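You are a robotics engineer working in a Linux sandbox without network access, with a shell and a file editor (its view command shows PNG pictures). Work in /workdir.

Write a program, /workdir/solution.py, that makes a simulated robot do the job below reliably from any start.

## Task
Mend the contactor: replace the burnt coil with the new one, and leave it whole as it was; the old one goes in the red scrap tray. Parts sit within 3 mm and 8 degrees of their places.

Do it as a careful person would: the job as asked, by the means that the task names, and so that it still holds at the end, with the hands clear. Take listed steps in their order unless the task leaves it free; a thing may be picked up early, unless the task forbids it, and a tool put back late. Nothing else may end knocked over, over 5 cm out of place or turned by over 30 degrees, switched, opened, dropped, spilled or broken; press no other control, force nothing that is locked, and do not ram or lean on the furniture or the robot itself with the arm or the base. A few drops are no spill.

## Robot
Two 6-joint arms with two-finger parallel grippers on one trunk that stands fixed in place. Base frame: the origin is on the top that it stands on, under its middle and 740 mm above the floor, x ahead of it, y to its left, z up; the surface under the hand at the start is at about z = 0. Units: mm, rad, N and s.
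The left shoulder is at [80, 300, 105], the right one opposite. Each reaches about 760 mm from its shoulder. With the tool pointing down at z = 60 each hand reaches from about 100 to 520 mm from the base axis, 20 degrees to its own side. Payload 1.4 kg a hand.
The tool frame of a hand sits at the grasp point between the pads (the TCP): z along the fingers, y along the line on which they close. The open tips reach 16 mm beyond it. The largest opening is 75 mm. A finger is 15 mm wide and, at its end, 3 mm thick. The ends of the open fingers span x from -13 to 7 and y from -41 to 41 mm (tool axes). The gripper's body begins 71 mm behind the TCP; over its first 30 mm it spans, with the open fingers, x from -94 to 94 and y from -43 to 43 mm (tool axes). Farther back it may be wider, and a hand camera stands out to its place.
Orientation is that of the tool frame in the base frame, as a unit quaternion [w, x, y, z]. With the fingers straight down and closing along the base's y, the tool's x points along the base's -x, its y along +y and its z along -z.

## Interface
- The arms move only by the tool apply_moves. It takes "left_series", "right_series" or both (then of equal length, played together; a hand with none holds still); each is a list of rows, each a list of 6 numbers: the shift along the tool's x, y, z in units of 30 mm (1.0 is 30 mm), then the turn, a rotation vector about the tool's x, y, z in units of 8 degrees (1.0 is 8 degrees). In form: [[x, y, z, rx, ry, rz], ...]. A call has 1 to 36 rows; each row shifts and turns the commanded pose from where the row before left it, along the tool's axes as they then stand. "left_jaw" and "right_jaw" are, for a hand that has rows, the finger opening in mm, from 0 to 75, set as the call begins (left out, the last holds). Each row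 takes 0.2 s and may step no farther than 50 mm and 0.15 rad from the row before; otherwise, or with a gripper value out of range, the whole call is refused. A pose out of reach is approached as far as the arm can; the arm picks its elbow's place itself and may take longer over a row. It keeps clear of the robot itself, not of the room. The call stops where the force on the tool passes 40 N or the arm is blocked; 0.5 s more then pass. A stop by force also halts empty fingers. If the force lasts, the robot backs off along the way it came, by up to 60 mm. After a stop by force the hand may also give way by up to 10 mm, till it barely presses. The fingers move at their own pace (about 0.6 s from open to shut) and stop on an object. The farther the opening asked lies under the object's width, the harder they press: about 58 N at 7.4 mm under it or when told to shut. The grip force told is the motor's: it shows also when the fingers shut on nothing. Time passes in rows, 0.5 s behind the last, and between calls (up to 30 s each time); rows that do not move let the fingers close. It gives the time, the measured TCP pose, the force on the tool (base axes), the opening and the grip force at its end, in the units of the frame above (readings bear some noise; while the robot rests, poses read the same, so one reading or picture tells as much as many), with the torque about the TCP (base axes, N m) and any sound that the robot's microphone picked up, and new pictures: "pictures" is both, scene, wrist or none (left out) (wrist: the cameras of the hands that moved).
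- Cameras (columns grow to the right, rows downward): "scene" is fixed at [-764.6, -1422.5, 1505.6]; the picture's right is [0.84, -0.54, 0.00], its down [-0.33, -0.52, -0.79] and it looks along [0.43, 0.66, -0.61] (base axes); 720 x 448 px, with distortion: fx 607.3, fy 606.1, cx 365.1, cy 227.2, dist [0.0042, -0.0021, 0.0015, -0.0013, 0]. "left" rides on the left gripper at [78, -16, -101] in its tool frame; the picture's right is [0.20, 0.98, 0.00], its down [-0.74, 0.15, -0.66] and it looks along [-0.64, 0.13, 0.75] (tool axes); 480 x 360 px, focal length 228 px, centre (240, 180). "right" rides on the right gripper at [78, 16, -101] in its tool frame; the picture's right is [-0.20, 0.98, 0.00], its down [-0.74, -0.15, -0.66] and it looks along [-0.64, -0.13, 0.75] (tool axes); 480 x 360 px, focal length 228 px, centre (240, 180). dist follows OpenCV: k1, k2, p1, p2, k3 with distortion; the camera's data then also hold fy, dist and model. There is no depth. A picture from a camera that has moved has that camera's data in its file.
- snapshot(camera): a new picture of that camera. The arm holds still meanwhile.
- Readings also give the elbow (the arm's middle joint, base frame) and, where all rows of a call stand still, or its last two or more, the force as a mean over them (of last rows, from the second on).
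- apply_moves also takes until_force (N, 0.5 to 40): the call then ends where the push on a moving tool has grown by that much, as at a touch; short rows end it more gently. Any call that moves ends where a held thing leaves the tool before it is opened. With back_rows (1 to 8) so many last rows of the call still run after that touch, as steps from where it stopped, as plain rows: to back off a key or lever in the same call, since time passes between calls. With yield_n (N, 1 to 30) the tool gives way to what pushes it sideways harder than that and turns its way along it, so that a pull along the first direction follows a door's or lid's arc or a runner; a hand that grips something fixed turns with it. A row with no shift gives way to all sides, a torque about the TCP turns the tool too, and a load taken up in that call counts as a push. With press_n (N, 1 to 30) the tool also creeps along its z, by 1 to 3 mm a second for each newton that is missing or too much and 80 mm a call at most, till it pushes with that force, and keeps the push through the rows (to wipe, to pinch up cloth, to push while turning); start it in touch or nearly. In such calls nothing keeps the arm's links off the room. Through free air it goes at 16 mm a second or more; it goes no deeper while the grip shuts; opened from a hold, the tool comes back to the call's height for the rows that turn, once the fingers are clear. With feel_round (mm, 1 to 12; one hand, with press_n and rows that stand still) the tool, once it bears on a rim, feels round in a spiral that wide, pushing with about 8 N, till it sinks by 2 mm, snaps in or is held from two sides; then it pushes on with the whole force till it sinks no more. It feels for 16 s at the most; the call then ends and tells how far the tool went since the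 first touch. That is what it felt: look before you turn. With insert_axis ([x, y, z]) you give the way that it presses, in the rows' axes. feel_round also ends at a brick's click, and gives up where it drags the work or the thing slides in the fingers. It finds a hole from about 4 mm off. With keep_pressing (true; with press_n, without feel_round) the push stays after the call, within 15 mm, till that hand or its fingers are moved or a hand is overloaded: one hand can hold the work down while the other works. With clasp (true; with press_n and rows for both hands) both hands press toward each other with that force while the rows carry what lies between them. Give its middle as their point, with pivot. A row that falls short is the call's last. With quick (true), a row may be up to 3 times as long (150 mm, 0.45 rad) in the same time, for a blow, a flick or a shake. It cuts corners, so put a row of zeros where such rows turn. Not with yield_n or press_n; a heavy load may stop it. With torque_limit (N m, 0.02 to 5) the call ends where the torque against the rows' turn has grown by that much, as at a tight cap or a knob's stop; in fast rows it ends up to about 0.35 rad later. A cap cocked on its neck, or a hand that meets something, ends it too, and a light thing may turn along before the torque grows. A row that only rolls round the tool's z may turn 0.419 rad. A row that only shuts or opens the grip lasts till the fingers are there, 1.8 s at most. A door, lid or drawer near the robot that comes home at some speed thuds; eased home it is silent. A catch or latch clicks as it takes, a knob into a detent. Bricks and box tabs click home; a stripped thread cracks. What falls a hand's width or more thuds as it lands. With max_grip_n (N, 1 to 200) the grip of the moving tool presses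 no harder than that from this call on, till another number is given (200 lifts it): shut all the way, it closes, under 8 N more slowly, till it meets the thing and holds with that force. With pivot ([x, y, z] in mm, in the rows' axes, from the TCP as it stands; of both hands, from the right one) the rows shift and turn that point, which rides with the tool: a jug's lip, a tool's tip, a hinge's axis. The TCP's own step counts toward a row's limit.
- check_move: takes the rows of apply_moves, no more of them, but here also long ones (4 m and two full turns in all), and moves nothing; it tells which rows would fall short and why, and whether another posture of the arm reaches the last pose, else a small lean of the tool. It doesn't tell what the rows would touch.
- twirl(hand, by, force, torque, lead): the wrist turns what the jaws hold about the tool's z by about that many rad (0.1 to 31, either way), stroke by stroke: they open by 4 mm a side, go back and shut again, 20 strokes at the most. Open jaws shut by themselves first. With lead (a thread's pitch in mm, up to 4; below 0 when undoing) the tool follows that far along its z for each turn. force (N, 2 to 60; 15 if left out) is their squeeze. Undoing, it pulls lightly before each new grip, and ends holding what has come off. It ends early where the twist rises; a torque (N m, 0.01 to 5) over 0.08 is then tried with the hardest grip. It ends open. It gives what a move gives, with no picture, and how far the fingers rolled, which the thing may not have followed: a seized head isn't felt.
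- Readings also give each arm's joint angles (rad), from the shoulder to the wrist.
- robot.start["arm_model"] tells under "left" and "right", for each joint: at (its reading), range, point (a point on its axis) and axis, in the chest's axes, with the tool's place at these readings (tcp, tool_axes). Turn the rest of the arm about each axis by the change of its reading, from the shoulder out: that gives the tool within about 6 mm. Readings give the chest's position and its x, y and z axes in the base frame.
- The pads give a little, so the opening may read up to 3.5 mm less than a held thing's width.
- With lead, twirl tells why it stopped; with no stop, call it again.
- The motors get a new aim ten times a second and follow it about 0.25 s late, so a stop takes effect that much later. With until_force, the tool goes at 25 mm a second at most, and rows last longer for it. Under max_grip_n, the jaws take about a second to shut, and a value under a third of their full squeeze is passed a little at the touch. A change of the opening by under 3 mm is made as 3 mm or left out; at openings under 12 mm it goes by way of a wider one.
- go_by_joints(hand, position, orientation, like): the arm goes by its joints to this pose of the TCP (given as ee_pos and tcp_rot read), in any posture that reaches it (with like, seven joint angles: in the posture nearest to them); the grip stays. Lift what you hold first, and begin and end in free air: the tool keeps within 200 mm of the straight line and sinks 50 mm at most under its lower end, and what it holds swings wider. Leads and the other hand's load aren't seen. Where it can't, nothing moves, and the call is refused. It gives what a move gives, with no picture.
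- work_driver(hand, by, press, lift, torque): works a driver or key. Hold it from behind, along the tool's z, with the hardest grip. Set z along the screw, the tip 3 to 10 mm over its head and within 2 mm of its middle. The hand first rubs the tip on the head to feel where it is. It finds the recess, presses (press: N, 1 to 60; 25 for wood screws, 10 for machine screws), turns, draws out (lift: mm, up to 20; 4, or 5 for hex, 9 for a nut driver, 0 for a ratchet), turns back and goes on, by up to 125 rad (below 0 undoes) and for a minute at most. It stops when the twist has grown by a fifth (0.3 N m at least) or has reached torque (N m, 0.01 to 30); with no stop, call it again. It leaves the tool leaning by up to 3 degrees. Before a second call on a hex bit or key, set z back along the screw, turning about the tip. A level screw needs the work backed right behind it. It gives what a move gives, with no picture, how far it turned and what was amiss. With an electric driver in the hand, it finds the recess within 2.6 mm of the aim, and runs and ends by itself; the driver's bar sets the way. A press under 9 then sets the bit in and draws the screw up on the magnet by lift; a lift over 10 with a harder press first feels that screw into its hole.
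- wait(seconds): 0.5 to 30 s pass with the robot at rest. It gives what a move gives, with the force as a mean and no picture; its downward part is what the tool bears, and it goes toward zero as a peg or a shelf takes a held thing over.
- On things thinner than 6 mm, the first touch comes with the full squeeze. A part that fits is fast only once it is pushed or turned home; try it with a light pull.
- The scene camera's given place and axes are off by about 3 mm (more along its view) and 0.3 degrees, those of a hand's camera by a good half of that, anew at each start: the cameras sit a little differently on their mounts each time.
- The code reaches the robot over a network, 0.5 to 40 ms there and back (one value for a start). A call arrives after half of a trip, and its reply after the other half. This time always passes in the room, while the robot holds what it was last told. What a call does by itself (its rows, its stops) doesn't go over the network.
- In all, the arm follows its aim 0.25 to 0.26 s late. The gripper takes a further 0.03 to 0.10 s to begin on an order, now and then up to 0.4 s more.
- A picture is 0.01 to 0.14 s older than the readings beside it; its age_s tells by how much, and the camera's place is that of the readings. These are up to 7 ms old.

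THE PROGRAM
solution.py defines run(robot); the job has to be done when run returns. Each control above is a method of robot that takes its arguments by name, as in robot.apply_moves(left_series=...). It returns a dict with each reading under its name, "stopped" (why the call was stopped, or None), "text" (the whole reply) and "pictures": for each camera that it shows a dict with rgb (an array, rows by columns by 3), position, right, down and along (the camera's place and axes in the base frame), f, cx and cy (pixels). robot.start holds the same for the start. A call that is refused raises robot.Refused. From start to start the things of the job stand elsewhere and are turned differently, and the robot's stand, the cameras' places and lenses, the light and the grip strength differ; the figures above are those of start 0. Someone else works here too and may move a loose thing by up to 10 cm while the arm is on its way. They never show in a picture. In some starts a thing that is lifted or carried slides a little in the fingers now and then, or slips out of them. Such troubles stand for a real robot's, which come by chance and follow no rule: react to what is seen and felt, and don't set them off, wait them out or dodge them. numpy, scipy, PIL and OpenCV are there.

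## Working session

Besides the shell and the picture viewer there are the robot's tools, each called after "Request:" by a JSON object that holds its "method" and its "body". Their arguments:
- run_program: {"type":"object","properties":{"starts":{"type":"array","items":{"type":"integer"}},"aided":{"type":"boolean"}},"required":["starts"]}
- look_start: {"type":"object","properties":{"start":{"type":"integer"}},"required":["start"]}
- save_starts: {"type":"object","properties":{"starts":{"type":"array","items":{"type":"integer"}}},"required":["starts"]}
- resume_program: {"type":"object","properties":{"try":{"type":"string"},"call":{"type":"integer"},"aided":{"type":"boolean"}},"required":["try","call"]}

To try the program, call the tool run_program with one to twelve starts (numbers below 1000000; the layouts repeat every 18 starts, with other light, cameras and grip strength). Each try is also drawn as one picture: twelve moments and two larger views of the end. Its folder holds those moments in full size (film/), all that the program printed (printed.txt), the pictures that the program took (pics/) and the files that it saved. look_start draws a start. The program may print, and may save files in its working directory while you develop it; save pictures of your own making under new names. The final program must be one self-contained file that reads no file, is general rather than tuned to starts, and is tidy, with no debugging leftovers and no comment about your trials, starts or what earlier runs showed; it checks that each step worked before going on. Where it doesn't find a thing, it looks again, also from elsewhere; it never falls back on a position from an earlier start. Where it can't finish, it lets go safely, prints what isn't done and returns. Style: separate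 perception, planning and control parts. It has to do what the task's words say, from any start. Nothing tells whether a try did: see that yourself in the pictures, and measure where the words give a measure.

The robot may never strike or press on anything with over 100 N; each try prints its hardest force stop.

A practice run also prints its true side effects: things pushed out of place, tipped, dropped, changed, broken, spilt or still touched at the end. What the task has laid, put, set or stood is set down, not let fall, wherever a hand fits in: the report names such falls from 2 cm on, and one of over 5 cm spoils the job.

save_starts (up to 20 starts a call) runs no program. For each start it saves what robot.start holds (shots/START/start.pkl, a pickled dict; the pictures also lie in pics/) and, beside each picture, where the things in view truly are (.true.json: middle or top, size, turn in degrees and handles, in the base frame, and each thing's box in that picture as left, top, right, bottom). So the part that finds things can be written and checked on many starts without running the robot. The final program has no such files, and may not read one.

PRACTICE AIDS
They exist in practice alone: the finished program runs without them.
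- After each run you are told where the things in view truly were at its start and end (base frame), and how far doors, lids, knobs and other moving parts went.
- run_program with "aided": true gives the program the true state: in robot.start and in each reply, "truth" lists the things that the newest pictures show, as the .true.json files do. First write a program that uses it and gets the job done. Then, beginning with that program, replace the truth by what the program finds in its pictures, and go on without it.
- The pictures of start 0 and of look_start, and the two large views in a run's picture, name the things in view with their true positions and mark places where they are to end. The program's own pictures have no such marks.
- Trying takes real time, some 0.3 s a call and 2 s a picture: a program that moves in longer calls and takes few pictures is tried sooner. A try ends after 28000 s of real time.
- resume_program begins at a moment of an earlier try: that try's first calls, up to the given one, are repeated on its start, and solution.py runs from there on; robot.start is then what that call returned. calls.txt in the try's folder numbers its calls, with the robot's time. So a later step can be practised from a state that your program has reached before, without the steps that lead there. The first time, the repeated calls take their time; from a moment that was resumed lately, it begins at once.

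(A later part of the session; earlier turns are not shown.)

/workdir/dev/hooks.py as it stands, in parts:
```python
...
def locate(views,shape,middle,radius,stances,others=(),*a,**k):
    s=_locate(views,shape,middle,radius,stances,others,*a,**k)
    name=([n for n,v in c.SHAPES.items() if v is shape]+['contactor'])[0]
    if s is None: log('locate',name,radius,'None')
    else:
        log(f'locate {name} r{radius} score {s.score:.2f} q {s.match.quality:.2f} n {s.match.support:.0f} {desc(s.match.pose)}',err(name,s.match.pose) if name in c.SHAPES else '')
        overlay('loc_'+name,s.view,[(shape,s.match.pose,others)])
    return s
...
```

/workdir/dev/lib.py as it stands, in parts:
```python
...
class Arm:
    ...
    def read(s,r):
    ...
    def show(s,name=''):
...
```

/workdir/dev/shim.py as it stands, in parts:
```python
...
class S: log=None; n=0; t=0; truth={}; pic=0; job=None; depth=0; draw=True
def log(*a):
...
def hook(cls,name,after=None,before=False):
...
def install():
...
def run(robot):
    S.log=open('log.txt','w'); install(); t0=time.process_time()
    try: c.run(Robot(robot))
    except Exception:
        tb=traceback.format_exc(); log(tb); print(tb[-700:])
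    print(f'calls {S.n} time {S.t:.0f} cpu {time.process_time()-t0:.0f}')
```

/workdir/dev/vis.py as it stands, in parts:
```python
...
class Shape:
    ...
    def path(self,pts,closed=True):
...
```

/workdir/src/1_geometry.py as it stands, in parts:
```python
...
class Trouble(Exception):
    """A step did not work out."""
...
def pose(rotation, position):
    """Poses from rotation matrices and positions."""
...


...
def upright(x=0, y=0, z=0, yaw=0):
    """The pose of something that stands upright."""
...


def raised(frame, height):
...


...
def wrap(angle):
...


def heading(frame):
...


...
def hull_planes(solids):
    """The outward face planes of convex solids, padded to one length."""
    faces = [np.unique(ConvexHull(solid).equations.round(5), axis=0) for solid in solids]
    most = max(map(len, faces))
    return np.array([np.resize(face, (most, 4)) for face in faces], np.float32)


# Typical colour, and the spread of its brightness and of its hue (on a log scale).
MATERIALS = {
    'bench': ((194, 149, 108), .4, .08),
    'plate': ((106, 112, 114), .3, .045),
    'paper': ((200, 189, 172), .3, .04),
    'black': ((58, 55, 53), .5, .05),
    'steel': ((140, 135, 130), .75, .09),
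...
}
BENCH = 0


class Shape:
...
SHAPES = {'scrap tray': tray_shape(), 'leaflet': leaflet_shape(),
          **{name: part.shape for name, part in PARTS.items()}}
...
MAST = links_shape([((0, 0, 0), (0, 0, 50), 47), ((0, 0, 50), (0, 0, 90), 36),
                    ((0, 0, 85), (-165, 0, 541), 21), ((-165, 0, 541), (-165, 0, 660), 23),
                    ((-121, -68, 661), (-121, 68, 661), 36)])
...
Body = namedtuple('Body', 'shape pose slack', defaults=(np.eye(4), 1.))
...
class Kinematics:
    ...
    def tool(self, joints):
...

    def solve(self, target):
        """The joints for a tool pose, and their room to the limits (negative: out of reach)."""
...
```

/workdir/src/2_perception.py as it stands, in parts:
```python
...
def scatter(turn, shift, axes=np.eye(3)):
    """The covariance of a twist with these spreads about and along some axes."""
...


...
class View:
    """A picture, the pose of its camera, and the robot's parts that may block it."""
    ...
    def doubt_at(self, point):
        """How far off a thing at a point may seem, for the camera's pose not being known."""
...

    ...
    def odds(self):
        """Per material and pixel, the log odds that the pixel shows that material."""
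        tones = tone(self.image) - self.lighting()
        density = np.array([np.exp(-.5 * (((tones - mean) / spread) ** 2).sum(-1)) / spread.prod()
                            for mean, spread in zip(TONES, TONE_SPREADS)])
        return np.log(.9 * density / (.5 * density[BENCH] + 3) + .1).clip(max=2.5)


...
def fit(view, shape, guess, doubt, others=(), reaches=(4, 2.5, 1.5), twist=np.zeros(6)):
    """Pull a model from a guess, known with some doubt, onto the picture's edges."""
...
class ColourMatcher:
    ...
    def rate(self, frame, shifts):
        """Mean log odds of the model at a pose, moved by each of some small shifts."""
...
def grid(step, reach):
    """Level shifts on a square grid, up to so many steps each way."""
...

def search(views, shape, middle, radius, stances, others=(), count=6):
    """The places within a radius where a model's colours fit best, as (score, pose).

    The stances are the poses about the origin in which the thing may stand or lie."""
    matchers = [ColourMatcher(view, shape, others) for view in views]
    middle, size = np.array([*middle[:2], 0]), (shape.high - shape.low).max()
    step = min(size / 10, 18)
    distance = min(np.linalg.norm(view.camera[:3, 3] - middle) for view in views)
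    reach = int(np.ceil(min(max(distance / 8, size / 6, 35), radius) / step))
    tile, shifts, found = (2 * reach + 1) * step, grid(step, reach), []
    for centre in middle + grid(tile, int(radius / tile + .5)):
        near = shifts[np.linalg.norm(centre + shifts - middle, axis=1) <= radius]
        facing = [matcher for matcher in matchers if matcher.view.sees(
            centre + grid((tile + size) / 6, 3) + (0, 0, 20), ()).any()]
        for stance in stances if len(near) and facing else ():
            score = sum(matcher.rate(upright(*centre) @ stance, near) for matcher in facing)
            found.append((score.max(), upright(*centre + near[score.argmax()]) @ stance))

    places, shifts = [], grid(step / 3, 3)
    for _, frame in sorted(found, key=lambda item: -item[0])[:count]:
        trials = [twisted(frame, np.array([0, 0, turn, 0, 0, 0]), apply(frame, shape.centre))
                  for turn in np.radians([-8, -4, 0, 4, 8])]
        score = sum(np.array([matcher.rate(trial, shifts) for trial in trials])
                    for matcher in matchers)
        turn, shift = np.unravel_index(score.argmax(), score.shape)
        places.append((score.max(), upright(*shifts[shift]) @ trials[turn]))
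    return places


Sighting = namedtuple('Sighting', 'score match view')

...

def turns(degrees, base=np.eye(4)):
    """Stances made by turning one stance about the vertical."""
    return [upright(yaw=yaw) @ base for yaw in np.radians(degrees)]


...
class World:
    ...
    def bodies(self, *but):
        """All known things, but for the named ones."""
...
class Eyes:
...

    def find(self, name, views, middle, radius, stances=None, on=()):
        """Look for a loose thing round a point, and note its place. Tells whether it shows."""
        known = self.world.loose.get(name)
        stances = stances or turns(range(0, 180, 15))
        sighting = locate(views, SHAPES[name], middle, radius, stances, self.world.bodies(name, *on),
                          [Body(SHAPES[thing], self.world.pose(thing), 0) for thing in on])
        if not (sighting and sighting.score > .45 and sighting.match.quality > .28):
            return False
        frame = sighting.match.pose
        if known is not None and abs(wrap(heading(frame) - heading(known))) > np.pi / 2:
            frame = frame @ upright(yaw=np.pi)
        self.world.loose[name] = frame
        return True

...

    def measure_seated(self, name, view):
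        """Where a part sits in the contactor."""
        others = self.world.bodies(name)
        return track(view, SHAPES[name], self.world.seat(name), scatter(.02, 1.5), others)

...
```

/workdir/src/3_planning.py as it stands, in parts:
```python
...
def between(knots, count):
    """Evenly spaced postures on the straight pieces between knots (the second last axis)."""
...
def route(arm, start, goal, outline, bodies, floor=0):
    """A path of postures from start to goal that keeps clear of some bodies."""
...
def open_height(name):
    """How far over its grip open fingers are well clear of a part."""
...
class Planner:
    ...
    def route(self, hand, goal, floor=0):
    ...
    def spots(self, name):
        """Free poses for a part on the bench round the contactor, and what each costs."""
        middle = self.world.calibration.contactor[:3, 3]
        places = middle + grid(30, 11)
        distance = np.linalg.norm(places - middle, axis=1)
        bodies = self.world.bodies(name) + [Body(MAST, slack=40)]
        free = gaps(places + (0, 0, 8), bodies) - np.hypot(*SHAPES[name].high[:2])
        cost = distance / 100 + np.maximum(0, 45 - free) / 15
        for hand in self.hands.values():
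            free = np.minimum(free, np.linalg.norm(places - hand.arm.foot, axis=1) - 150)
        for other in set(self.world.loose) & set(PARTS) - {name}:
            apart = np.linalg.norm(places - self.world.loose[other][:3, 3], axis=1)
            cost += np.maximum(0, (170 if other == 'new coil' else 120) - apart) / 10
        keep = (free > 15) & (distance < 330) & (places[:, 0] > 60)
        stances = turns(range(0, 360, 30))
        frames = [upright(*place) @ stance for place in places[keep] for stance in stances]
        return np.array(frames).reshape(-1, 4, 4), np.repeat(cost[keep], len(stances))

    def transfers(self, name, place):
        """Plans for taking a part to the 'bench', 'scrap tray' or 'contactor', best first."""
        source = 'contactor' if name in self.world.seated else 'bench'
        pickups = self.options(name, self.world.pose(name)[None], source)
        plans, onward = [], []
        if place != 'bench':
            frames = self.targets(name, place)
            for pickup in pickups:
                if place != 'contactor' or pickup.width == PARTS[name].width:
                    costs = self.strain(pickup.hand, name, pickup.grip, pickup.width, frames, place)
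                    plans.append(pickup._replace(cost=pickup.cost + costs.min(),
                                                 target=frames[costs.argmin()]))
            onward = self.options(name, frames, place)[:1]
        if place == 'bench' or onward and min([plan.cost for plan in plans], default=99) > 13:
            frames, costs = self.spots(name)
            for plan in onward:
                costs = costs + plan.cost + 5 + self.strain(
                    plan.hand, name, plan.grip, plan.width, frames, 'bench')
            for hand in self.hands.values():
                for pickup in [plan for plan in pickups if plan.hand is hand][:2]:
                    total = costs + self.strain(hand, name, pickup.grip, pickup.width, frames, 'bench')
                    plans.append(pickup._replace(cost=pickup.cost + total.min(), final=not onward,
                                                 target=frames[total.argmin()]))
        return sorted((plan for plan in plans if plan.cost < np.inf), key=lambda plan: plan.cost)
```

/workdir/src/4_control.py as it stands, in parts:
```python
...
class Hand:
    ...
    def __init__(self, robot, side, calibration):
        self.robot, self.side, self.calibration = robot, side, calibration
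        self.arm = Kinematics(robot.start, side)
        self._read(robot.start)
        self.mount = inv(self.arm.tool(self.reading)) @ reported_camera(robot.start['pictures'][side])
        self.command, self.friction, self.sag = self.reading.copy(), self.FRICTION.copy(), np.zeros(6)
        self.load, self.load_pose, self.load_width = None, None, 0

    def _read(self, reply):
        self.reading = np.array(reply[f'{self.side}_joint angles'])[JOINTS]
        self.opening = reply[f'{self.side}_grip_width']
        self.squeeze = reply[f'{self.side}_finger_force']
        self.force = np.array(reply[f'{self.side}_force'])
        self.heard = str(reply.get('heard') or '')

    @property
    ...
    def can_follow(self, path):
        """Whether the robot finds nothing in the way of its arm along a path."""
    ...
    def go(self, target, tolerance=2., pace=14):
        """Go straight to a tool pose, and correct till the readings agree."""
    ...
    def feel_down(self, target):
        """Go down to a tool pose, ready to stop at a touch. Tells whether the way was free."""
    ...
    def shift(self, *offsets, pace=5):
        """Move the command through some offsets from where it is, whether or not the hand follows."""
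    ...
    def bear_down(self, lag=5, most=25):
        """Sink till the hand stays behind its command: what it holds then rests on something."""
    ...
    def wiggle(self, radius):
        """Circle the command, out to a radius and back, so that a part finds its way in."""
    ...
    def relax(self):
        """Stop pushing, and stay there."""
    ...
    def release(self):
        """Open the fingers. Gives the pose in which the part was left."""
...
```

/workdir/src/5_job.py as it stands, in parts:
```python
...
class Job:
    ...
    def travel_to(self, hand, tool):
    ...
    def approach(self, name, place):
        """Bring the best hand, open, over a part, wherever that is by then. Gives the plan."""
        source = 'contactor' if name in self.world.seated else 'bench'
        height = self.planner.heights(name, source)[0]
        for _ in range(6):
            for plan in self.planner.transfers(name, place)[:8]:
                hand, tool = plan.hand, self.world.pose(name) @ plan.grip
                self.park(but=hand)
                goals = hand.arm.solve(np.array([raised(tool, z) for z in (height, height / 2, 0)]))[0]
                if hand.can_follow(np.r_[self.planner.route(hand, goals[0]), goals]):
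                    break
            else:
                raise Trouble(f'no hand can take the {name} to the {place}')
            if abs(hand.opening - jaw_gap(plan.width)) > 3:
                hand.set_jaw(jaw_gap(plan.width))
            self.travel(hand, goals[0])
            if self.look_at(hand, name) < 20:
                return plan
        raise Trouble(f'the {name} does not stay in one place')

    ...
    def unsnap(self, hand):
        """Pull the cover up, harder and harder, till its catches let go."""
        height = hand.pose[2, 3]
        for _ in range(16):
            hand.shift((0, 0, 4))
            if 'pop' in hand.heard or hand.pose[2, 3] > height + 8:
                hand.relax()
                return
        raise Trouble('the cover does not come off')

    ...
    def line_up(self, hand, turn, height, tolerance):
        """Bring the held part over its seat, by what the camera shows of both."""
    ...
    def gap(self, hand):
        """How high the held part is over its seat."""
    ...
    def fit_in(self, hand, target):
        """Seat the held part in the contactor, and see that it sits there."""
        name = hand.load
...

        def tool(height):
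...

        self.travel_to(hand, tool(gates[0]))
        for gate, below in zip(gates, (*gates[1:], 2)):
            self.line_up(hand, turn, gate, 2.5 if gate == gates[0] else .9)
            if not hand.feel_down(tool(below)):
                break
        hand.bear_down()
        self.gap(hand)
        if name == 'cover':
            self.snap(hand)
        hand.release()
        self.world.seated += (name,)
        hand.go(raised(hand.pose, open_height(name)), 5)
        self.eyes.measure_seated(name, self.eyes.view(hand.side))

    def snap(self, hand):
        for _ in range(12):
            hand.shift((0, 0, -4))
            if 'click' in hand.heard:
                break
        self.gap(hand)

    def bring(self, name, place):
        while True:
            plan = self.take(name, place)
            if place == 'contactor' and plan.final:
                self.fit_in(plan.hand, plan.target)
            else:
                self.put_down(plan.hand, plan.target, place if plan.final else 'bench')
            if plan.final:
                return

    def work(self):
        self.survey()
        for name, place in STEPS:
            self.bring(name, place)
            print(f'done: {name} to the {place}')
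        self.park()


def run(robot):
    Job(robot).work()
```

```bash
cd /workdir; cat > dev/lg <<'EOF'
#!/bin/sh
# lg run from to : log lines between two call numbers
d=$(ls -d /workdir/runs/$1* | head -1)
awk -v a=$2 -v b=$3 '/^\[/{n=substr($0,2,index($0," t")-2)+0} n>=a&&n<=b' $d/log.txt | grep -v -E "snapshot|^ *(File|~|\^|try:|self\.|return)|> (go|nudge|travel|park|look_at)" | sed -E 's/ +/ /g; s/ t ?[0-9.]+\]/]/; s/ C=.*//; s/anchored=/a=/; s/ \{.until_force.: ([0-9]+)\}/ uf\1/' | cut -c1-${4:-200}
EOF
chmod +x dev/lg; dev/lg 013_start3 208 242; dev/lg 013_start0 44 57;  dev/lg 013_start8 44 57; dev/lg 013_start4 52 64
```

```text
[208] move left 4r d=[3.63 0.29 1.34] -> [364.8 284. 84.8] F[ 1.6 0.1 -1.1] w57.8 g55.0 
[208] > fit_in left
[209] move left 18r d=[ 30. -238.66 -111.97] -> [296.2 43.7 176.8] F[ 1.9 -2.1 -0.5] w57.8 g54.8 
[209] > line_up 98 2.5 left
[210] view left a=True q=0.87 n=67 innov [-0.12 -0.08 0.19] [0.56 0.79 0.75] True
[210] held cover q 0.66 n 538 change [-0.06 0.12 -0.16] [-0.45 -1.05 -0.09] rel [ -2.81 -0.58 119.08] [ 0.44 1.27 -0.27] ERR [-2.63 2.37 1.12] yaw 0.4
[211] move left 5r d=[-5.59 0.76 -2.97] -> [297.7 44.7 178.3] F[ 0. 0.2 -3.5] w57.8 g55.2 
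[212] view left a=True q=0.86 n=64 innov [0.04 0.04 0.07] [-0.7 0.81 1.86] True
[212] held cover q 0.64 n 538 change [-0.01 -0.01 0. ] [-0.01 0.01 0.01] rel [ -0.62 -0.18 120.05] [ 0.33 0.74 -0.04] ERR [-1.87 2.89 1.09] yaw 0.6
[212] > feel_down
[213] move left 14r d=[24.14 2.09 44.81] uf6 -> [297.1 45.8 130.7] F[ 1.6 -1.9 -1.4] w57.8 g55.7 
[213] > line_up 47 0.9 left
[214] view left a=True q=0.91 n=108 innov [-0.1 0.02 0.08] [-0.06 -0.29 0.47] True
[214] held cover q 0.64 n 539 change [0.02 0.01 0.02] [ 0.01 0.02 -0.01] rel [-1.1 1.48 71.86] [0.3 0.09 0.24] ERR [-2.88 1.57 -0.09] yaw 0.9
[215] move left 4r d=[-1.27 -2.53 2.09] -> [297.6 46.2 129.9] F[ 0. 0.5 -1.7] w57.8 g55.1 
[216] view left a=True q=0.90 n=108 innov [0.03 0.05 0.18] [-0.08 0.11 -0.65] True
[216] held cover q 0.65 n 538 change [0.01 0. 0. ] [0.01 0.02 0. ] rel [-0.41 1.3 71.3 ] [0.23 0.08 0.28] ERR [-3.21 2.46 -0.65] yaw 0.9
[217] move left 4r d=[ 1.28 -0.74 0.92] -> [297.3 44.7 130.5] F[ 0.3 0.1 -1.8] w57.8 g54.8 
[218] view left a=True q=0.91 n=107 innov [-0.2 0.04 -0.03] [ 0.07 -0.69 0.49] True
[218] held cover q 0.65 n 539 change [-0.01 0.01 -0.01] [-0.01 -0.02 0. ] rel [-0.66 -0.04 71.62] [-0. 0.05 -0.09] ERR [-3.46 2.29 -0.33] yaw 0.5
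[218] > feel_down
[219] move left 10r d=[12.96 3.84 29.6 ] uf6 -> [298.1 44.7 102.5] F[ 0.7 0. -1.3] w57.8 g55.4 
[219] > line_up 19 0.9 left
[220] view left a=True q=0.88 n=144 innov [-0.1 0.08 0.09] [-0.06 1.21 -0.88] True
[220] held cover q 0.67 n 540 change [-0.01 -0. 0. ] [-0.02 -0.01 0.01] rel [-0.36 -0.17 44.67] [ 0.2 0.2 -0.03] ERR [-3.03 2.02 0.72] yaw 0.6
[220] > feel_down
[221] move left 7r d=[ 7.7 1.13 15.63] uf6 -> [298. 44.6 86.5] F[-0.4 -1.2 -0.2] w57.8 g55.4 
[221] > bear_down
[222] move left 4r d=[1.76 0.13 3.59] -> [298.4 44.5 85.5] F[-0.7 -0.6 4.1] w57.8 g55.4 
[223] move left 4r d=[1.76 0.13 3.59] -> [298.4 44.4 85.3] F[-2.1 -0.5 7.3] w57.8 g55.2 
[223] > gap left
[224] view left a=True q=0.87 n=167 innov [-0.02 -0.22 0.1 ] [ 0.41 -0.14 -0.71] True
[224] held cover q 0.66 n 538 change [ 0.02 -0.03 0.04] [0.03 0.03 0.05] rel [ 0.09 -0.15 28.03] [ 0.08 -0.1 -0.18] ERR [-3.81 2.14 1.08] yaw 0.4
[224] > snap left
[225] move left 4r d=[1.76 0.13 3.59] -> [298.2 44.7 85.1] F[-1.5 0.1 9.8] w57.8 g55.6 
[226] move left 4r d=[1.76 0.13 3.59] -> [298.3 45.1 84.9] F[-2.5 -0.5 11.4] w57.8 g54.9 
[227] move left 4r d=[1.76 0.13 3.59] -> [298.1 45.4 84.6] F[-2.6 0.5 12.1] w57.8 g54.7 
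[228] move left 4r d=[1.76 0.13 3.59] -> [297.8 45.2 84.3] F[-3.4 0.8 14.5] w57.8 g55.2 
[229] move left 4r d=[1.76 0.13 3.59] -> [297.8 44.8 83. ] F[-3.9 -2.7 15.8] w57.8 g55.0 HEARD snap 
[230] move left 4r d=[1.76 0.13 3.59] -> [297.8 44.7 82.7] F[-4.7 -2.9 19.1] w57.8 g55.3 
[231] move left 4r d=[1.76 0.13 3.59] -> [297.8 44.7 82.5] F[-5.8 -2.2 19.5] w57.8 g55.5 
[232] move left 4r d=[1.76 0.13 3.59] -> [297.9 44.7 82.2] F[-6.1 -2.3 22.1] w57.8 g55.1 
[233] move left 4r d=[1.76 0.13 3.59] -> [297.8 44.7 81.8] F[-8.4 -1.1 25.5] w57.8 g55.6 
[234] move left 4r d=[1.76 0.13 3.59] -> [297.7 44.5 81.6] F[-8.3 -0.5 26.2] w57.8 g55.8 
[235] move left 4r d=[1.76 0.13 3.59] -> [297.6 44.6 79. ] F[-8.6 -0.3 27.3] w57.8 g55.9 
[236] move left 4r d=[1.76 0.13 3.59] -> [297.5 44.9 78. ] F[-9.8 -0.4 29. ] w57.8 g55.2 
[236] > gap left
[237] view left a=True q=0.86 n=177 innov [0.38 0.52 0.05] [-0.97 -0.11 -5.92] True
[237] held cover q 0.65 n 553 change [1.34 2.82 0.41] [-0.87 0.13 1.08] rel [-0.35 -0.04 26.88] [-0.02 -0.35 -0.33] ERR [-3.39 2.27 0.93] yaw 0.3
[237] > release
[238] move left 13r d=[-23.92 -5.33 -48.19] -> [298. 44.6 83.6] F[-2.3 -0.4 1.5] w57.8 g56.0 
[239] move left 4r d=[-0. -0. -0.] {'left_jaw': 75.0} -> [300.1 42.4 84.4] F[-0.7 -0.1 -0.2] w74.9 g0.0 
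[240] move left 9r d=[-43.9 -9.04 -68.77] -> [303. 38.8 165.4] F[-0.7 1.2 -1.6] w74.9 g0.1 
[241] view left a=True q=0.86 n=437 innov [-0.06 -0.56 -0.34] [0.22 0.87 6.64] True
[241] seated cover q 0.88 n 300 rel [0.03 0.11 0.27] [ 0.06 -0.14 -0.31] ERR [-3.13 2.52 0.32] yaw 0.3
[242] move left 18r d=[ 74.89 365.01 -52.01] -> [216.3 405.6 193.2] F[ 2. -0.8 0.8] w74.9 g0.0 
[ 44] view left a=True q=0.81 n=403 innov [-0.24 -0.05 0.11] [ 0.98 -0.2 -0.07] True
[ 45] move left 5r d=[-0.43 2.46 -6.99] -> [302.1 55.5 92.9] F[ 0.9 -1.5 0.4] w57.7 g0.1 
[ 45] > grasp contact carrier 36
[ 46] move left 4r d=[0. 0. 0.] {'left_jaw': 26.0} -> [302.1 55.4 92.9] F[ 0.7 -0.8 0.6] w35.0 g54.4 
[ 46] > draw_up 26 True left
[ 47] move left 6r d=[ -6.05 -1.79 -17.37] -> [301.4 55.8 105.3] F[-0.1 -0.6 -0.8] w35.0 g54.2 
[ 48] move left 5r d=[ -2.69 0.3 -10.78] -> [301.7 55.8 120.3] F[-0.8 -0.7 -1.4] w35.0 g55.0 
[ 48] > put_down bench left
[ 49] move left 18r d=[ 126.01 -115.55 51.19] -> [154.3 -1.6 51.1] F[-0.5 0.2 0.2] w35.0 g54.5 
[ 50] view left a=True q=0.66 n=480 innov [-0.5 0.24 0.01] [ 0.4 -2.35 -0.57] True
[ 50] held contact carrier q 0.60 n 306 change [-1.32 -0.16 -0.32] [-0.13 0.86 -0.33] rel [-150.81 -57.65 29.05] [ -0.69 -0.93 -60.6 ] ERR [7.82 1.47 1.3 ] yaw -0.4
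[ 50] > feel_down
[ 51] move left 9r d=[ 2.69 3.06 25.93] uf6 -> [156.7 -3.8 24.6] F[-0.5 -0.5 0.1] w35.0 g54.6 
[ 51] > bear_down
[ 52] move left 4r d=[0.87 0.04 3.9 ] -> [157.3 -6. 24.2] F[-0.8 1.6 1.9] w35.0 g54.7 
[ 53] move left 4r d=[0.87 0.04 3.9 ] -> [157.4 -6.2 24.2] F[ 0.8 -0.5 6.2] w35.0 g54.7 
[ 53] > release
[ 54] move left 6r d=[ -6.88 -1.11 -11.01] -> [157.4 -6.4 24.5] F[-0.2 0.3 -1. ] w35.0 g54.9 
[ 55] move left 4r d=[0. 0. 0.] {'left_jaw': 57.0} -> [157.4 -6.4 24.5] F[-0.3 0.1 -0.8] w57.1 g0.0 
[ 56] move left 8r d=[-17.56 -0.93 -63.92] -> [158.7 -7.3 83.9] F[-0.2 -0.6 -1. ] w57.1 g0.1 
[ 57] view left a=True q=0.71 n=532 innov [-0.41 0.08 0.07] [1.53 1.03 0.76] True
[ 57] locate contact carrier 25 None
[ 57] locate contact carrier 160 None
[ 57] TROUBLE Trouble('the contact carrier does not show where it was set down')
[ 57] Traceback (most recent call last):
 Job(robot).work()
 raise Trouble(f'the {name} does not show where it was set down')
core.Trouble: the contact carrier does not show where it was set down

[ 44] move right 6r d=[ -5.99 -0.88 -19.35] -> [ 250.9 -112.7 105.6] F[ 0.6 -0.8 -1.8] w35.2 g50.6 
[ 45] move right 5r d=[-2.61 -3.14 -7.63] -> [ 254. -112.8 117.2] F[-0.2 -0.6 -1.4] w35.2 g50.0 
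[ 45] > put_down bench right
[ 46] move right 20r d=[ 74.99 -127.01 58.4 ] -> [ 370.7 -199.9 54.8] F[ 0.2 0.3 -0.3] w35.2 g49.8 
[ 47] view right a=True q=0.80 n=231 innov [-0.74 0.5 0.37] [-3.38 2.75 -1.84] True
[ 47] held contact carrier q 0.54 n 295 change [ 0.91 1.02 -0.26] [ 0.08 -0.53 0.87] rel [ 24.47 -151.15 36.15] [ 0.32 -1.53 74.51] ERR [ 8.74 0.52 -0.61] yaw 0.6
[ 48] move right 4r d=[-2.4 2.42 -0.17] -> [ 366.6 -201.2 48.6] F[ 1.4 0. -0.1] w35.2 g50.0 
[ 48] > feel_down
[ 49] move right 10r d=[ 6.29 -0.01 32.02] uf6 -> [ 364.6 -201.1 20. ] F[-1. -0.1 0.4] w35.2 g49.8 
[ 49] > bear_down
[ 50] move right 4r d=[ 0.84 -0.2 3.91] -> [ 364.8 -201. 19.9] F[-1.1 0. 3.1] w35.2 g49.9 
[ 51] move right 4r d=[ 0.84 -0.2 3.91] -> [ 364.8 -201. 19.8] F[-0.2 -0.1 3.6] w35.2 g49.6 
[ 51] > release
[ 52] move right 5r d=[ -2.02 -1.37 -11.47] -> [ 364.8 -201.4 20.1] F[1. 0.3 0.5] w35.2 g49.6 
[ 53] move right 4r d=[-0. 0. 0.] {'right_jaw': 57.0} -> [ 364.9 -201.5 20.1] F[-0.7 -0.1 0.1] w57.2 g0.2 
[ 54] move right 8r d=[-13.43 0.73 -63.56] -> [ 365.1 -201.4 80.2] F[ 0. 0. -0.8] w57.2 g0.1 
[ 55] view right a=True q=0.76 n=306 innov [-0.11 -0.13 0.01] [-0.34 0.16 0.3 ] True
[ 55] locate contact carrier r25 score 0.40 q 0.74 n 358 [ 373.49 -195.65 0.27] yaw 119.8 tilt 0.5 ERR [ 8.62 0.45 -0.49] yaw -0.2
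[ 55] locate contact carrier r160 score 0.40 q 0.74 n 331 [ 373.59 -195.52 0.15] yaw 119.8 tilt 0.1 ERR [ 8.61 0.51 -0.6 ] yaw -0.2
[ 55] TROUBLE Trouble('the contact carrier does not show where it was set down')
[ 55] Traceback (most recent call last):
 Job(robot).work()
 raise Trouble(f'the {name} does not show where it was set down')
core.Trouble: the contact carrier does not show where it was set down

[ 52] move right 4r d=[0. 0. 0.] {'right_jaw': 57.0} -> [ 313.4 -251.1 20.8] F[-0.4 1.5 -0.3] w57.1 g0.1 
[ 53] move right 8r d=[-17.47 -0.63 -62.33] -> [ 313.5 -251.3 81.5] F[ 0.4 0.5 -0.6] w57.1 g0.0 
[ 54] view right a=True q=0.76 n=251 innov [ 0.48 -0.43 0.41] [ 0.97 0.9 -1.74] True
[ 54] locate contact carrier r25 score 1.01 q 0.71 n 314 [ 317.32 -247.8 1.86] yaw 0.0 tilt 0.4 ERR [6.2 1.19 1.11] yaw 1.0
[ 54] > bring armature bench
[ 54] > take armature bench
[ 54] > approach armature bench
[ 54] plan armature->bench cost 6.4 right w20 grip-tilt 15 final=True target [ 104.6 -127.66 0. ] yaw 90.0 tilt 0.0
[ 54] plan armature->bench cost 6.8 right w20 grip-tilt 10 final=True target [ 104.6 -127.66 0. ] yaw 90.0 tilt 0.0
[ 56] move right 4r d=[0. 0. 0.] {'right_jaw': 42.0} -> [ 314.5 -251.3 83.7] F[-0.7 0.4 -0.5] w42.0 g0.2 
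[ 57] move right 12r d=[ 51.05 149.45 -45.98] -> [ 252.9 -101.7 116.8] F[1.1 0.9 1. ] w42.0 g0.1 
[ 58] view right a=True q=0.81 n=362 innov [-0.33 -0.07 0.12] [-0.16 1.39 2.12] True
[ 58] > feel_down
[ 59] move right 12r d=[11.51 2.18 39.34] uf6 -> [253.2 -99.7 79.2] F[ 0.5 -1. 1. ] w42.0 g0.0 
[ 60] view right a=True q=0.76 n=440 innov [-0.09 -0.16 -0.05] [0.07 0.07 0.15] True
[ 60] > grasp armature 20
[ 61] move right 4r d=[ 0. 0. -0.] {'right_jaw': 10.0} -> [ 253.3 -100. 79.2] F[0.4 0. 0. ] w19.7 g53.1 
[ 61] > draw_up 26 True right
[ 62] move right 6r d=[ -7.23 0.45 -21.55] -> [ 251.8 -102.1 89.7] F[-0.3 -0.1 -2.7] w19.7 g53.3 
[ 63] move right 5r d=[ -3.6 0.08 -12.03] -> [ 252.1 -102. 102.4] F[ 0.6 0.8 -2. ] w19.7 g53.8 
[ 63] > put_down bench right
[ 64] move right 22r d=[140.82 61.62 27.84] -> [ 104.5 -129.5 63. ] F[ 0.2 -0.4 -0.1] w19.7 g53.3 REACH
[ 64] TROUBLE Trouble('the right arm cannot go where it should')
[ 64] Traceback (most recent call last):
 Job(robot).work()
 if not hand.follow(self.planner.route(hand, goal, floor)):
 if not self._send(self._paced(commands, pace), **options):
 raise Trouble(f'the {self.side} arm cannot go where it should')
core.Trouble: the right arm cannot go where it should
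```

```bash
cd /workdir; python - <<'EOF'
import cv2,numpy as np,glob
fs=glob.glob('runs/013_start0/ov/057_loc*')+glob.glob('runs/013_start8/ov/055_loc*')+sorted(glob.glob('runs/013_start3/ov/2[2-4]*held*'))[-3:]+glob.glob('runs/013_start3/ov/*seated_cover*')
print(fs)
ims=[cv2.resize(cv2.imread(f),(640,480),interpolation=cv2.INTER_AREA) for f in fs]
while len(ims)%3: ims.append(ims[0]*0)
cv2.imwrite('/tmp/v.png',np.vstack([np.hstack(ims[i:i+3]) for i in range(0,len(ims),3)]))
EOF
```

```text
['runs/013_start8/ov/055_loc_contact_carrier.jpg', 'runs/013_start3/ov/220_held_cover.jpg', 'runs/013_start3/ov/224_held_cover.jpg', 'runs/013_start3/ov/237_held_cover.jpg', 'runs/013_start3/ov/241_seated_cover.jpg']
```

View /tmp/v.png

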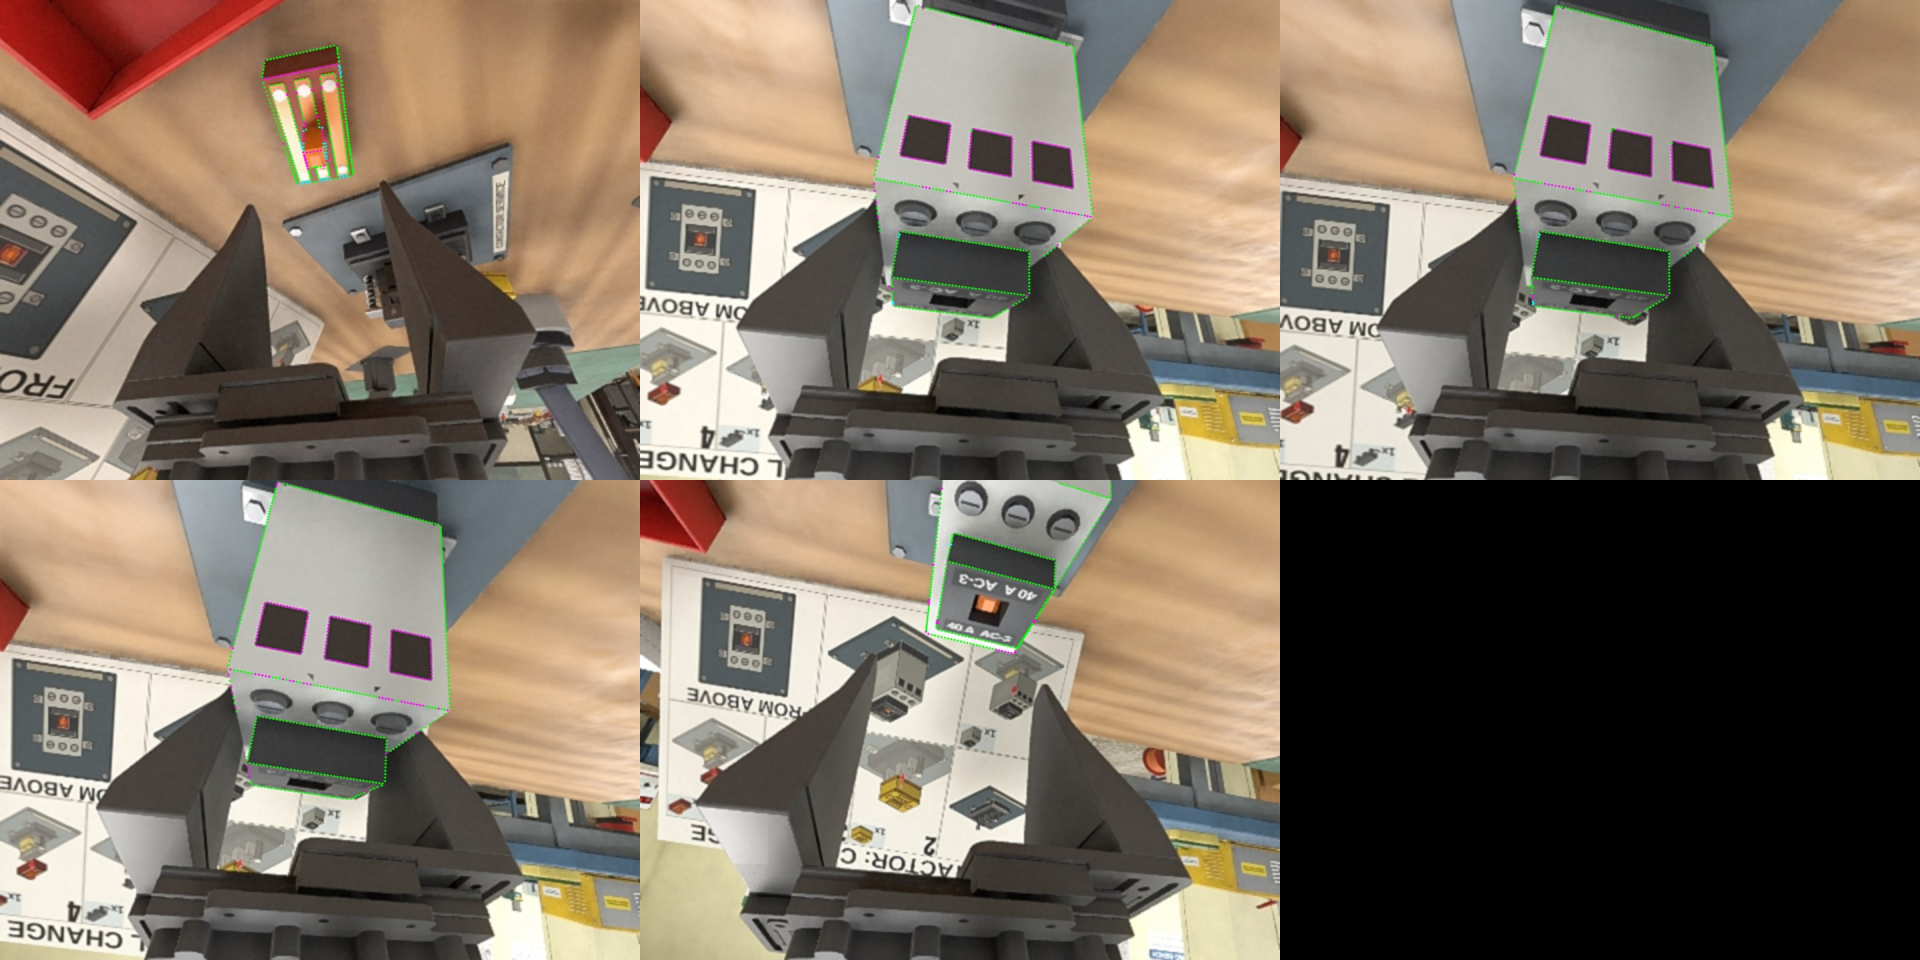

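```bash
cd /workdir; python - <<'EOF'
import cv2,numpy as np,glob
fs=[sorted(glob.glob('runs/013_start0/pics/*left.png'))[-1],sorted(glob.glob('runs/013_start8/pics/*right.png'))[-1],sorted(glob.glob('runs/013_start4/pics/*right.png'))[-3],sorted(glob.glob('runs/013_start0/pics/*left.png'))[-2]]
print(fs)
ims=[cv2.resize(cv2.imread(f),(800,600),interpolation=cv2.INTER_CUBIC) for f in fs]
cv2.imwrite('/tmp/v.png',np.vstack([np.hstack(ims[i:i+2]) for i in range(0,len(ims),2)]))
EOF
ls runs/013_start3/pics | tail -12; cat runs/013_start3/pics/$(ls runs/013_start3/pics | tail -2|head -1)
```

```text
['runs/013_start0/pics/072_left.png', 'runs/013_start8/pics/069_right.png', 'runs/013_start4/pics/070_right.png', 'runs/013_start0/pics/064_left.png']
251_left.json
251_left.png
253_left.json
253_left.png
255_left.json
255_left.png
259_left.json
259_left.png
273_left.json
273_left.png
277_left.json
277_left.png
{"position": [185.1, 27.9, 215.5], "right": [-0.174, 0.9685, -0.1778], "down": [0.313, 0.2256, 0.9226], "along": [0.9337, 0.1049, -0.3424], "f": 227.8, "cx": 240.0, "cy": 180.0, "age_s": 0.041}
```

View /tmp/v.png

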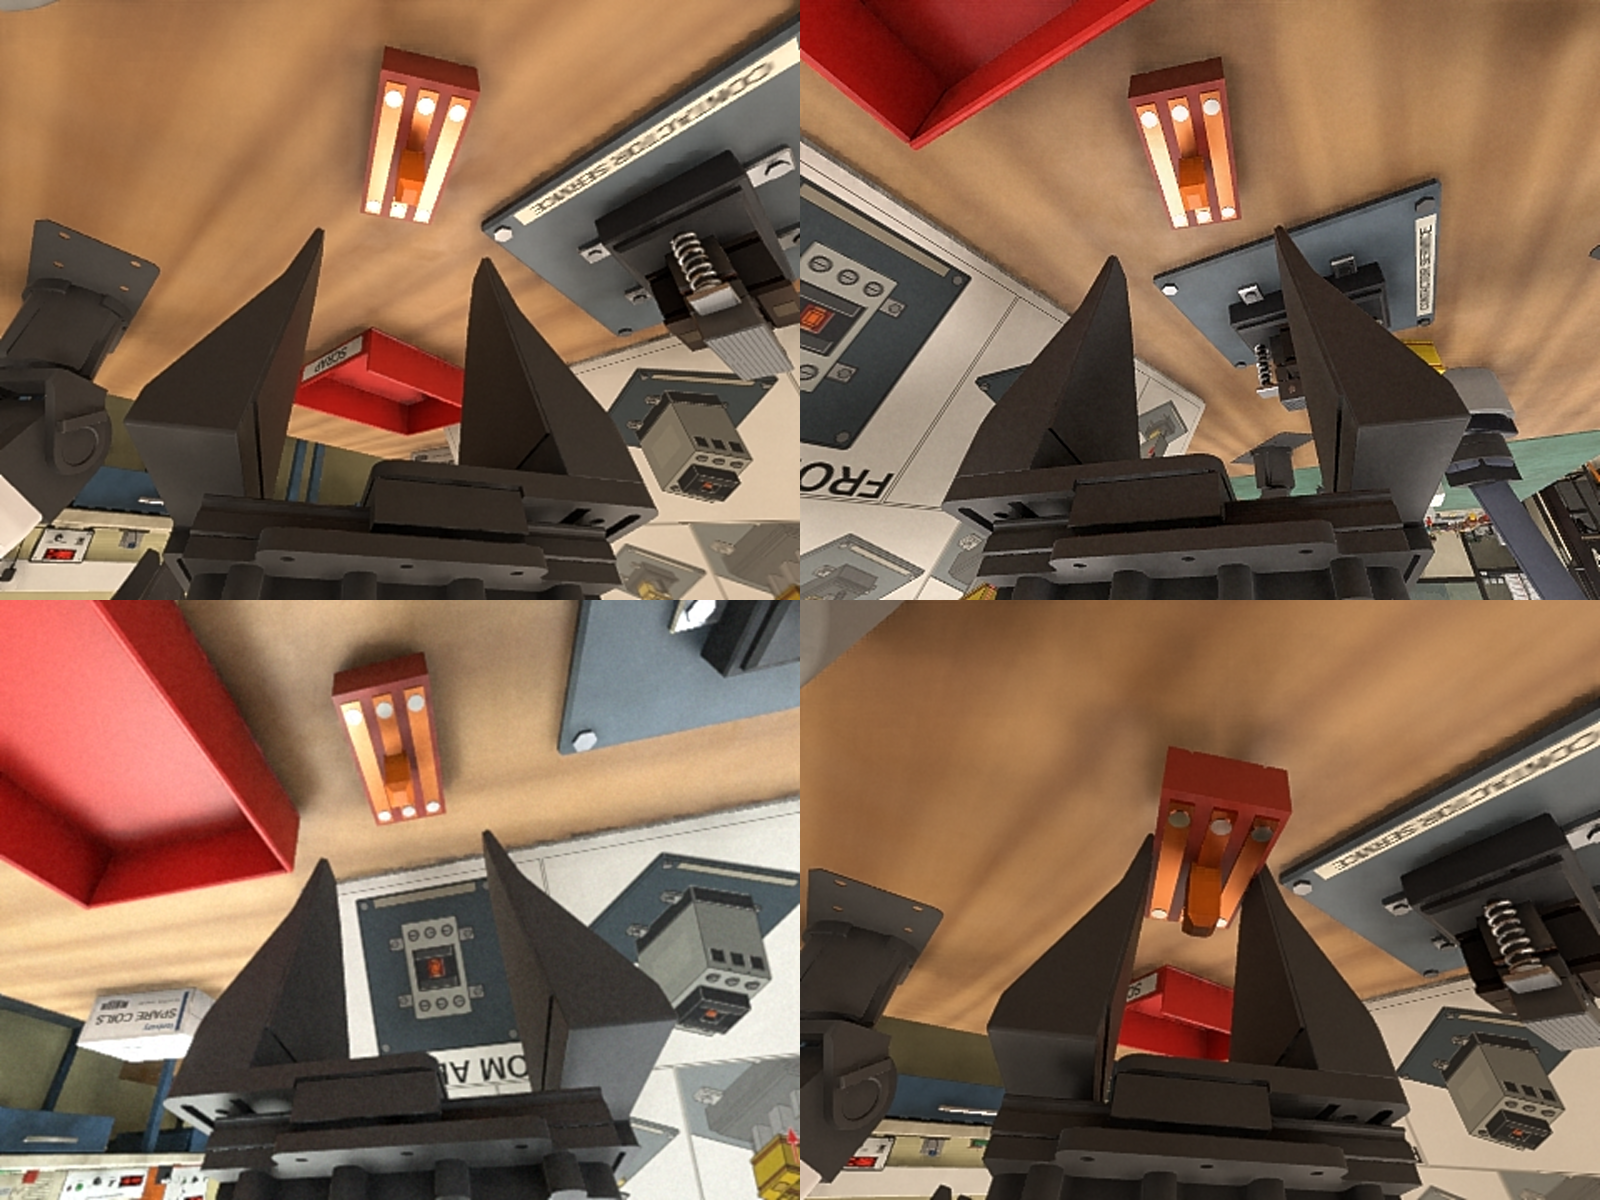

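```bash
cd /workdir; df -h . | tail -1; python - <<'EOF'
p='/workdir/src/1_geometry.py'; s=open(p).read()
s=s.replace("BENCH = 0\n","BENCH = 0\nGLOSSY = ('steel', 'copper', 'brass')\n")
open(p,'w').write(s)

p='/workdir/src/2_perception.py'; s=open(p).read()
s=s.replace("""np.float32)

# pose: where""","""np.float32)
GLARE = np.array([.45 if name in GLOSSY else .1 for name in MATERIALS], np.float32)[:, None, None]

# pose: where""")
s=s.replace("np.log(.9 * density / (.5 * density[BENCH] + 3) + .1)","np.log((1 - GLARE) * density / (.5 * density[BENCH] + 3) + GLARE)")
s=s.replace("def search(views, shape, middle, radius, stances, others=(), count=6):","def search(views, shape, middle, radius, stances, others=(), count=6, hints=()):")
s=s.replace("""    The stances are the poses about the origin in which the thing may stand or lie.\"\"\"""","""    The stances are the poses about the origin in which the thing may stand or lie.
    Hints are poses that are rated and given in any case.\"\"\"""")
s=s.replace("""    places, shifts = [], grid(step / 3, 3)
""","""    places = [(sum(matcher.rate(hint, np.zeros((1, 3)))[0] for matcher in matchers), hint)
              for hint in hints]
    shifts = grid(step / 3, 3)
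""")
a=s.index("Sighting = namedtuple"); b=s.index("def turns(")
s=s[:a]+'''class Sighting(namedtuple('Sighting', 'score match view')):
    """A place where a model fits, with the scores of its colours and of its edges."""

    @property
    def sureness(self):
        return self.match.quality * self.match.support / (self.match.support + 30)

    @property
    def merit(self):
        return min(self.score, 2.5) + 6 * self.sureness


def locate(views, shape, middle, radius, stances, others=(), ground=(), hints=()):
    """Find a thing by its colours, then by its edges. None if it does not show."""
    sightings = []
    for score, frame in search(views, shape, middle, radius, stances, others, hints=hints):
        for view in views if score > -.5 else ():
            doubt = scatter((.006, .006, .12), (12, 12, 1.5)) + view.doubt_at(frame[:3, 3])
            match = fit(view, shape, frame, doubt, [*others, *ground], (6, 4, 2.5, 1.5))
            sightings.append(Sighting(score, match, view))
    return max(sightings, default=None, key=lambda sighting: sighting.merit)


'''+s[b:]
a=s.index("    def find(self, name"); b=s.index("    def measure_seated")
s=s[:a]+'''    def find(self, name, views, middle, radius, stances=None, on=(), least=2.4):
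        """Look for a loose thing round a point, and note its place. Tells whether it shows."""
        known = self.world.loose.get(name)
        sighting = locate(views, SHAPES[name], middle, radius, stances or turns(range(0, 180, 15)),
                          self.world.bodies(name, *on),
                          [Body(SHAPES[thing], self.world.pose(thing), 0) for thing in on],
                          [] if known is None else [known])
        if not (sighting and sighting.merit > least and sighting.match.quality > .3):
            return False
        frame = sighting.match.pose
        if known is not None and abs(wrap(heading(frame) - heading(known))) > np.pi / 2:
            frame = frame @ upright(yaw=np.pi)
        self.world.loose[name] = frame
        return True

    def find_again(self, name, view, on=()):
        """Look for a loose thing where it was, then as far round as it may have been moved."""
        known = self.world.loose[name]
        stances = turns((-12, 0, 12), pose(known[:3, :3], (0, 0, known[2, 3] if on else 0)))
        return (self.find(name, [view], known[:3, 3], 25, stances, on, 3.9)
                or self.find(name, [view], known[:3, 3], 160, on=on))

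'''+s[b:]
open(p,'w').write(s)

p='/workdir/src/3_planning.py'; s=open(p).read()
s=s.replace("[Body(MAST, slack=40)]","[Body(MAST, slack=70)]")
s=s.replace("""                    plans.append(pickup._replace(cost=pickup.cost + total.min(), final=not onward,
                                                 target=frames[total.argmin()]))""","""                    for _ in range(2):
                        target = frames[total.argmin()]
                        plans.append(pickup._replace(cost=pickup.cost + total.min(), target=target,
                                                     final=not onward))
                        total[np.linalg.norm(frames[:, :3, 3] - target[:3, 3], axis=1) < 70] = np.inf""")
open(p,'w').write(s)

p='/workdir/src/4_control.py'; s=open(p).read()
s=s.replace("        self.heard = str(reply.get('heard') or '')\n","        self.heard += str(reply.get('heard') or '')\n")
s=s.replace("        self._read(robot.start)\n","        self.heard = ''\n        self._read(robot.start)\n")
open(p,'w').write(s)

p='/workdir/src/5_job.py'; s=open(p).read()
s=s.replace("""                goals = hand.arm.solve(np.array([raised(tool, z) for z in (height, height / 2, 0)]))[0]
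                if hand.can_follow(np.r_[self.planner.route(hand, goals[0]), goals]):
                    break""","""                ends = [raised(frame @ plan.grip, z) for frame in (self.world.pose(name), plan.target)
                        for z in (height, 0, height)]
                goals = hand.arm.solve(np.array(ends))[0]
                if hand.can_follow(np.r_[self.planner.route(hand, goals[0])[::3], between(goals, 3)]):
                    break""")
s=s.replace("""        height = hand.pose[2, 3]
        for _ in range(16):
            hand.shift((0, 0, 4))
            if 'pop' in hand.heard or hand.pose[2, 3] > height + 8:
                hand.relax()
                return
""","""        height, hand.heard = hand.pose[2, 3], ''
        for _ in range(18):
            hand.shift((0, 0, 4))
            if 'pop' in hand.heard or hand.pose[2, 3] > height + 10:
                return
            if hand.force[2] < -34:
                break
""")
a=s.index("        self.travel_to(hand, tool(gates[0]))"); b=s.index("    def bring(")
s=s[:a]+'''        self.travel_to(hand, tool(gates[0]))
        hand.heard = ''
        for attempt in range(5):
            for gate, below in zip(gates, (*gates[1:], 2)):
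                if attempt == 0 or below < self.gap(hand) + 2:
                    self.line_up(hand, turn, gate, 2.5 if gate == gates[0] else .9)
                    if not hand.feel_down(tool(below)):
                        break
            if self.settle(hand) and (name != 'cover' or self.snap(hand)):
                break
            hand.relax()
        else:
            raise Trouble(f'the {name} does not go into its seat')
        hand.release()
        self.world.seated += (name,)
        hand.go(raised(hand.pose, open_height(name)), 5)
        self.eyes.measure_seated(name, self.eyes.view(hand.side))

    def settle(self, hand):
        """Press the held part lightly toward its seat, wiggling if it hangs. Tells if it got there."""
        allowed = 3.4 if hand.load == 'cover' else 2.8
        for radius in (4, 7, 0):
            hand.bear_down()
            if self.gap(hand) < allowed:
                return True
            if radius:
                hand.wiggle(radius)
                hand.relax()
        return False

    def snap(self, hand):
        """Press the cover down, harder and harder. Tells whether its catches took."""
        for _ in range(18):
            taken = 'snap' in hand.heard or 'click' in hand.heard
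            hand.shift((0, 0, -4))
            if taken or hand.force[2] > 33:
                break
        return 'snap' in hand.heard or 'click' in hand.heard

'''+s[b:]
open(p,'w').write(s)
EOF
cat >> dev/hooks.py <<'EOF'
_View=c.View.__init__
def vinit(self,picture,camera,blockers,*a):
    _View(self,picture,camera,blockers,*a); self.picture=picture
c.View.__init__=vinit
def keep_view(self,view,name,picture=None):
    os.makedirs('vw',exist_ok=True)
    pic={k:v for k,v in view.picture.items() if k!='rgb'}; pic['png']=cv2.imencode('.png',np.asarray(view.picture['rgb']))[1]
    pickle.dump(dict(pic=pic,camera=view.camera,blockers=[(np.array(b.shape.planes),b.shape.materials,b.pose,b.slack,[n for n,v in c.SHAPES.items() if v is b.shape]) for b in view.blockers],doubt=view.doubt,anchored=view.anchored,world=self.world,
        truth={k:t for k,(n,t) in S.truth.items() if n>=S.pic},hands={k:(h.pose,h.opening,h.load,h.load_pose) for k,h in self.hands.items()}),open(f'vw/{S.n:03d}_{name}.pkl','wb'))
hook(c.Eyes,'view',keep_view)
EOF
sed -i "s/score {s.score:.2f} q/merit {s.merit:.1f} score {s.score:.2f} q/" dev/hooks.py
sed -i "s/tb=traceback.format_exc(); log(tb); print(tb\[-700:\])/tb=traceback.format_exc(); log(tb); print(tb.strip().split('\\\\n')[-1])/" dev/shim.py
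sed -i "s/            print(f'done: {name} to the {place}')\n//" src/5_job.py; python - <<'EOF'
p='/workdir/src/5_job.py'; s=open(p).read()
s=s.replace("            print(f'done: {name} to the {place}')\n","")
open(p,'w').write(s)
EOF
sh dev/build.sh; python -c "
import sys; sys.path.insert(0,'/workdir/dev'); import shim; shim.install(); print('ok')"; grep -n "print(tb" dev/shim.py
```

```text
/dev/vda        252G  2.1G   80G   3% /
ok
85:        tb=traceback.format_exc(); log(tb); print(tb.strip().split('\n')[-1])
```

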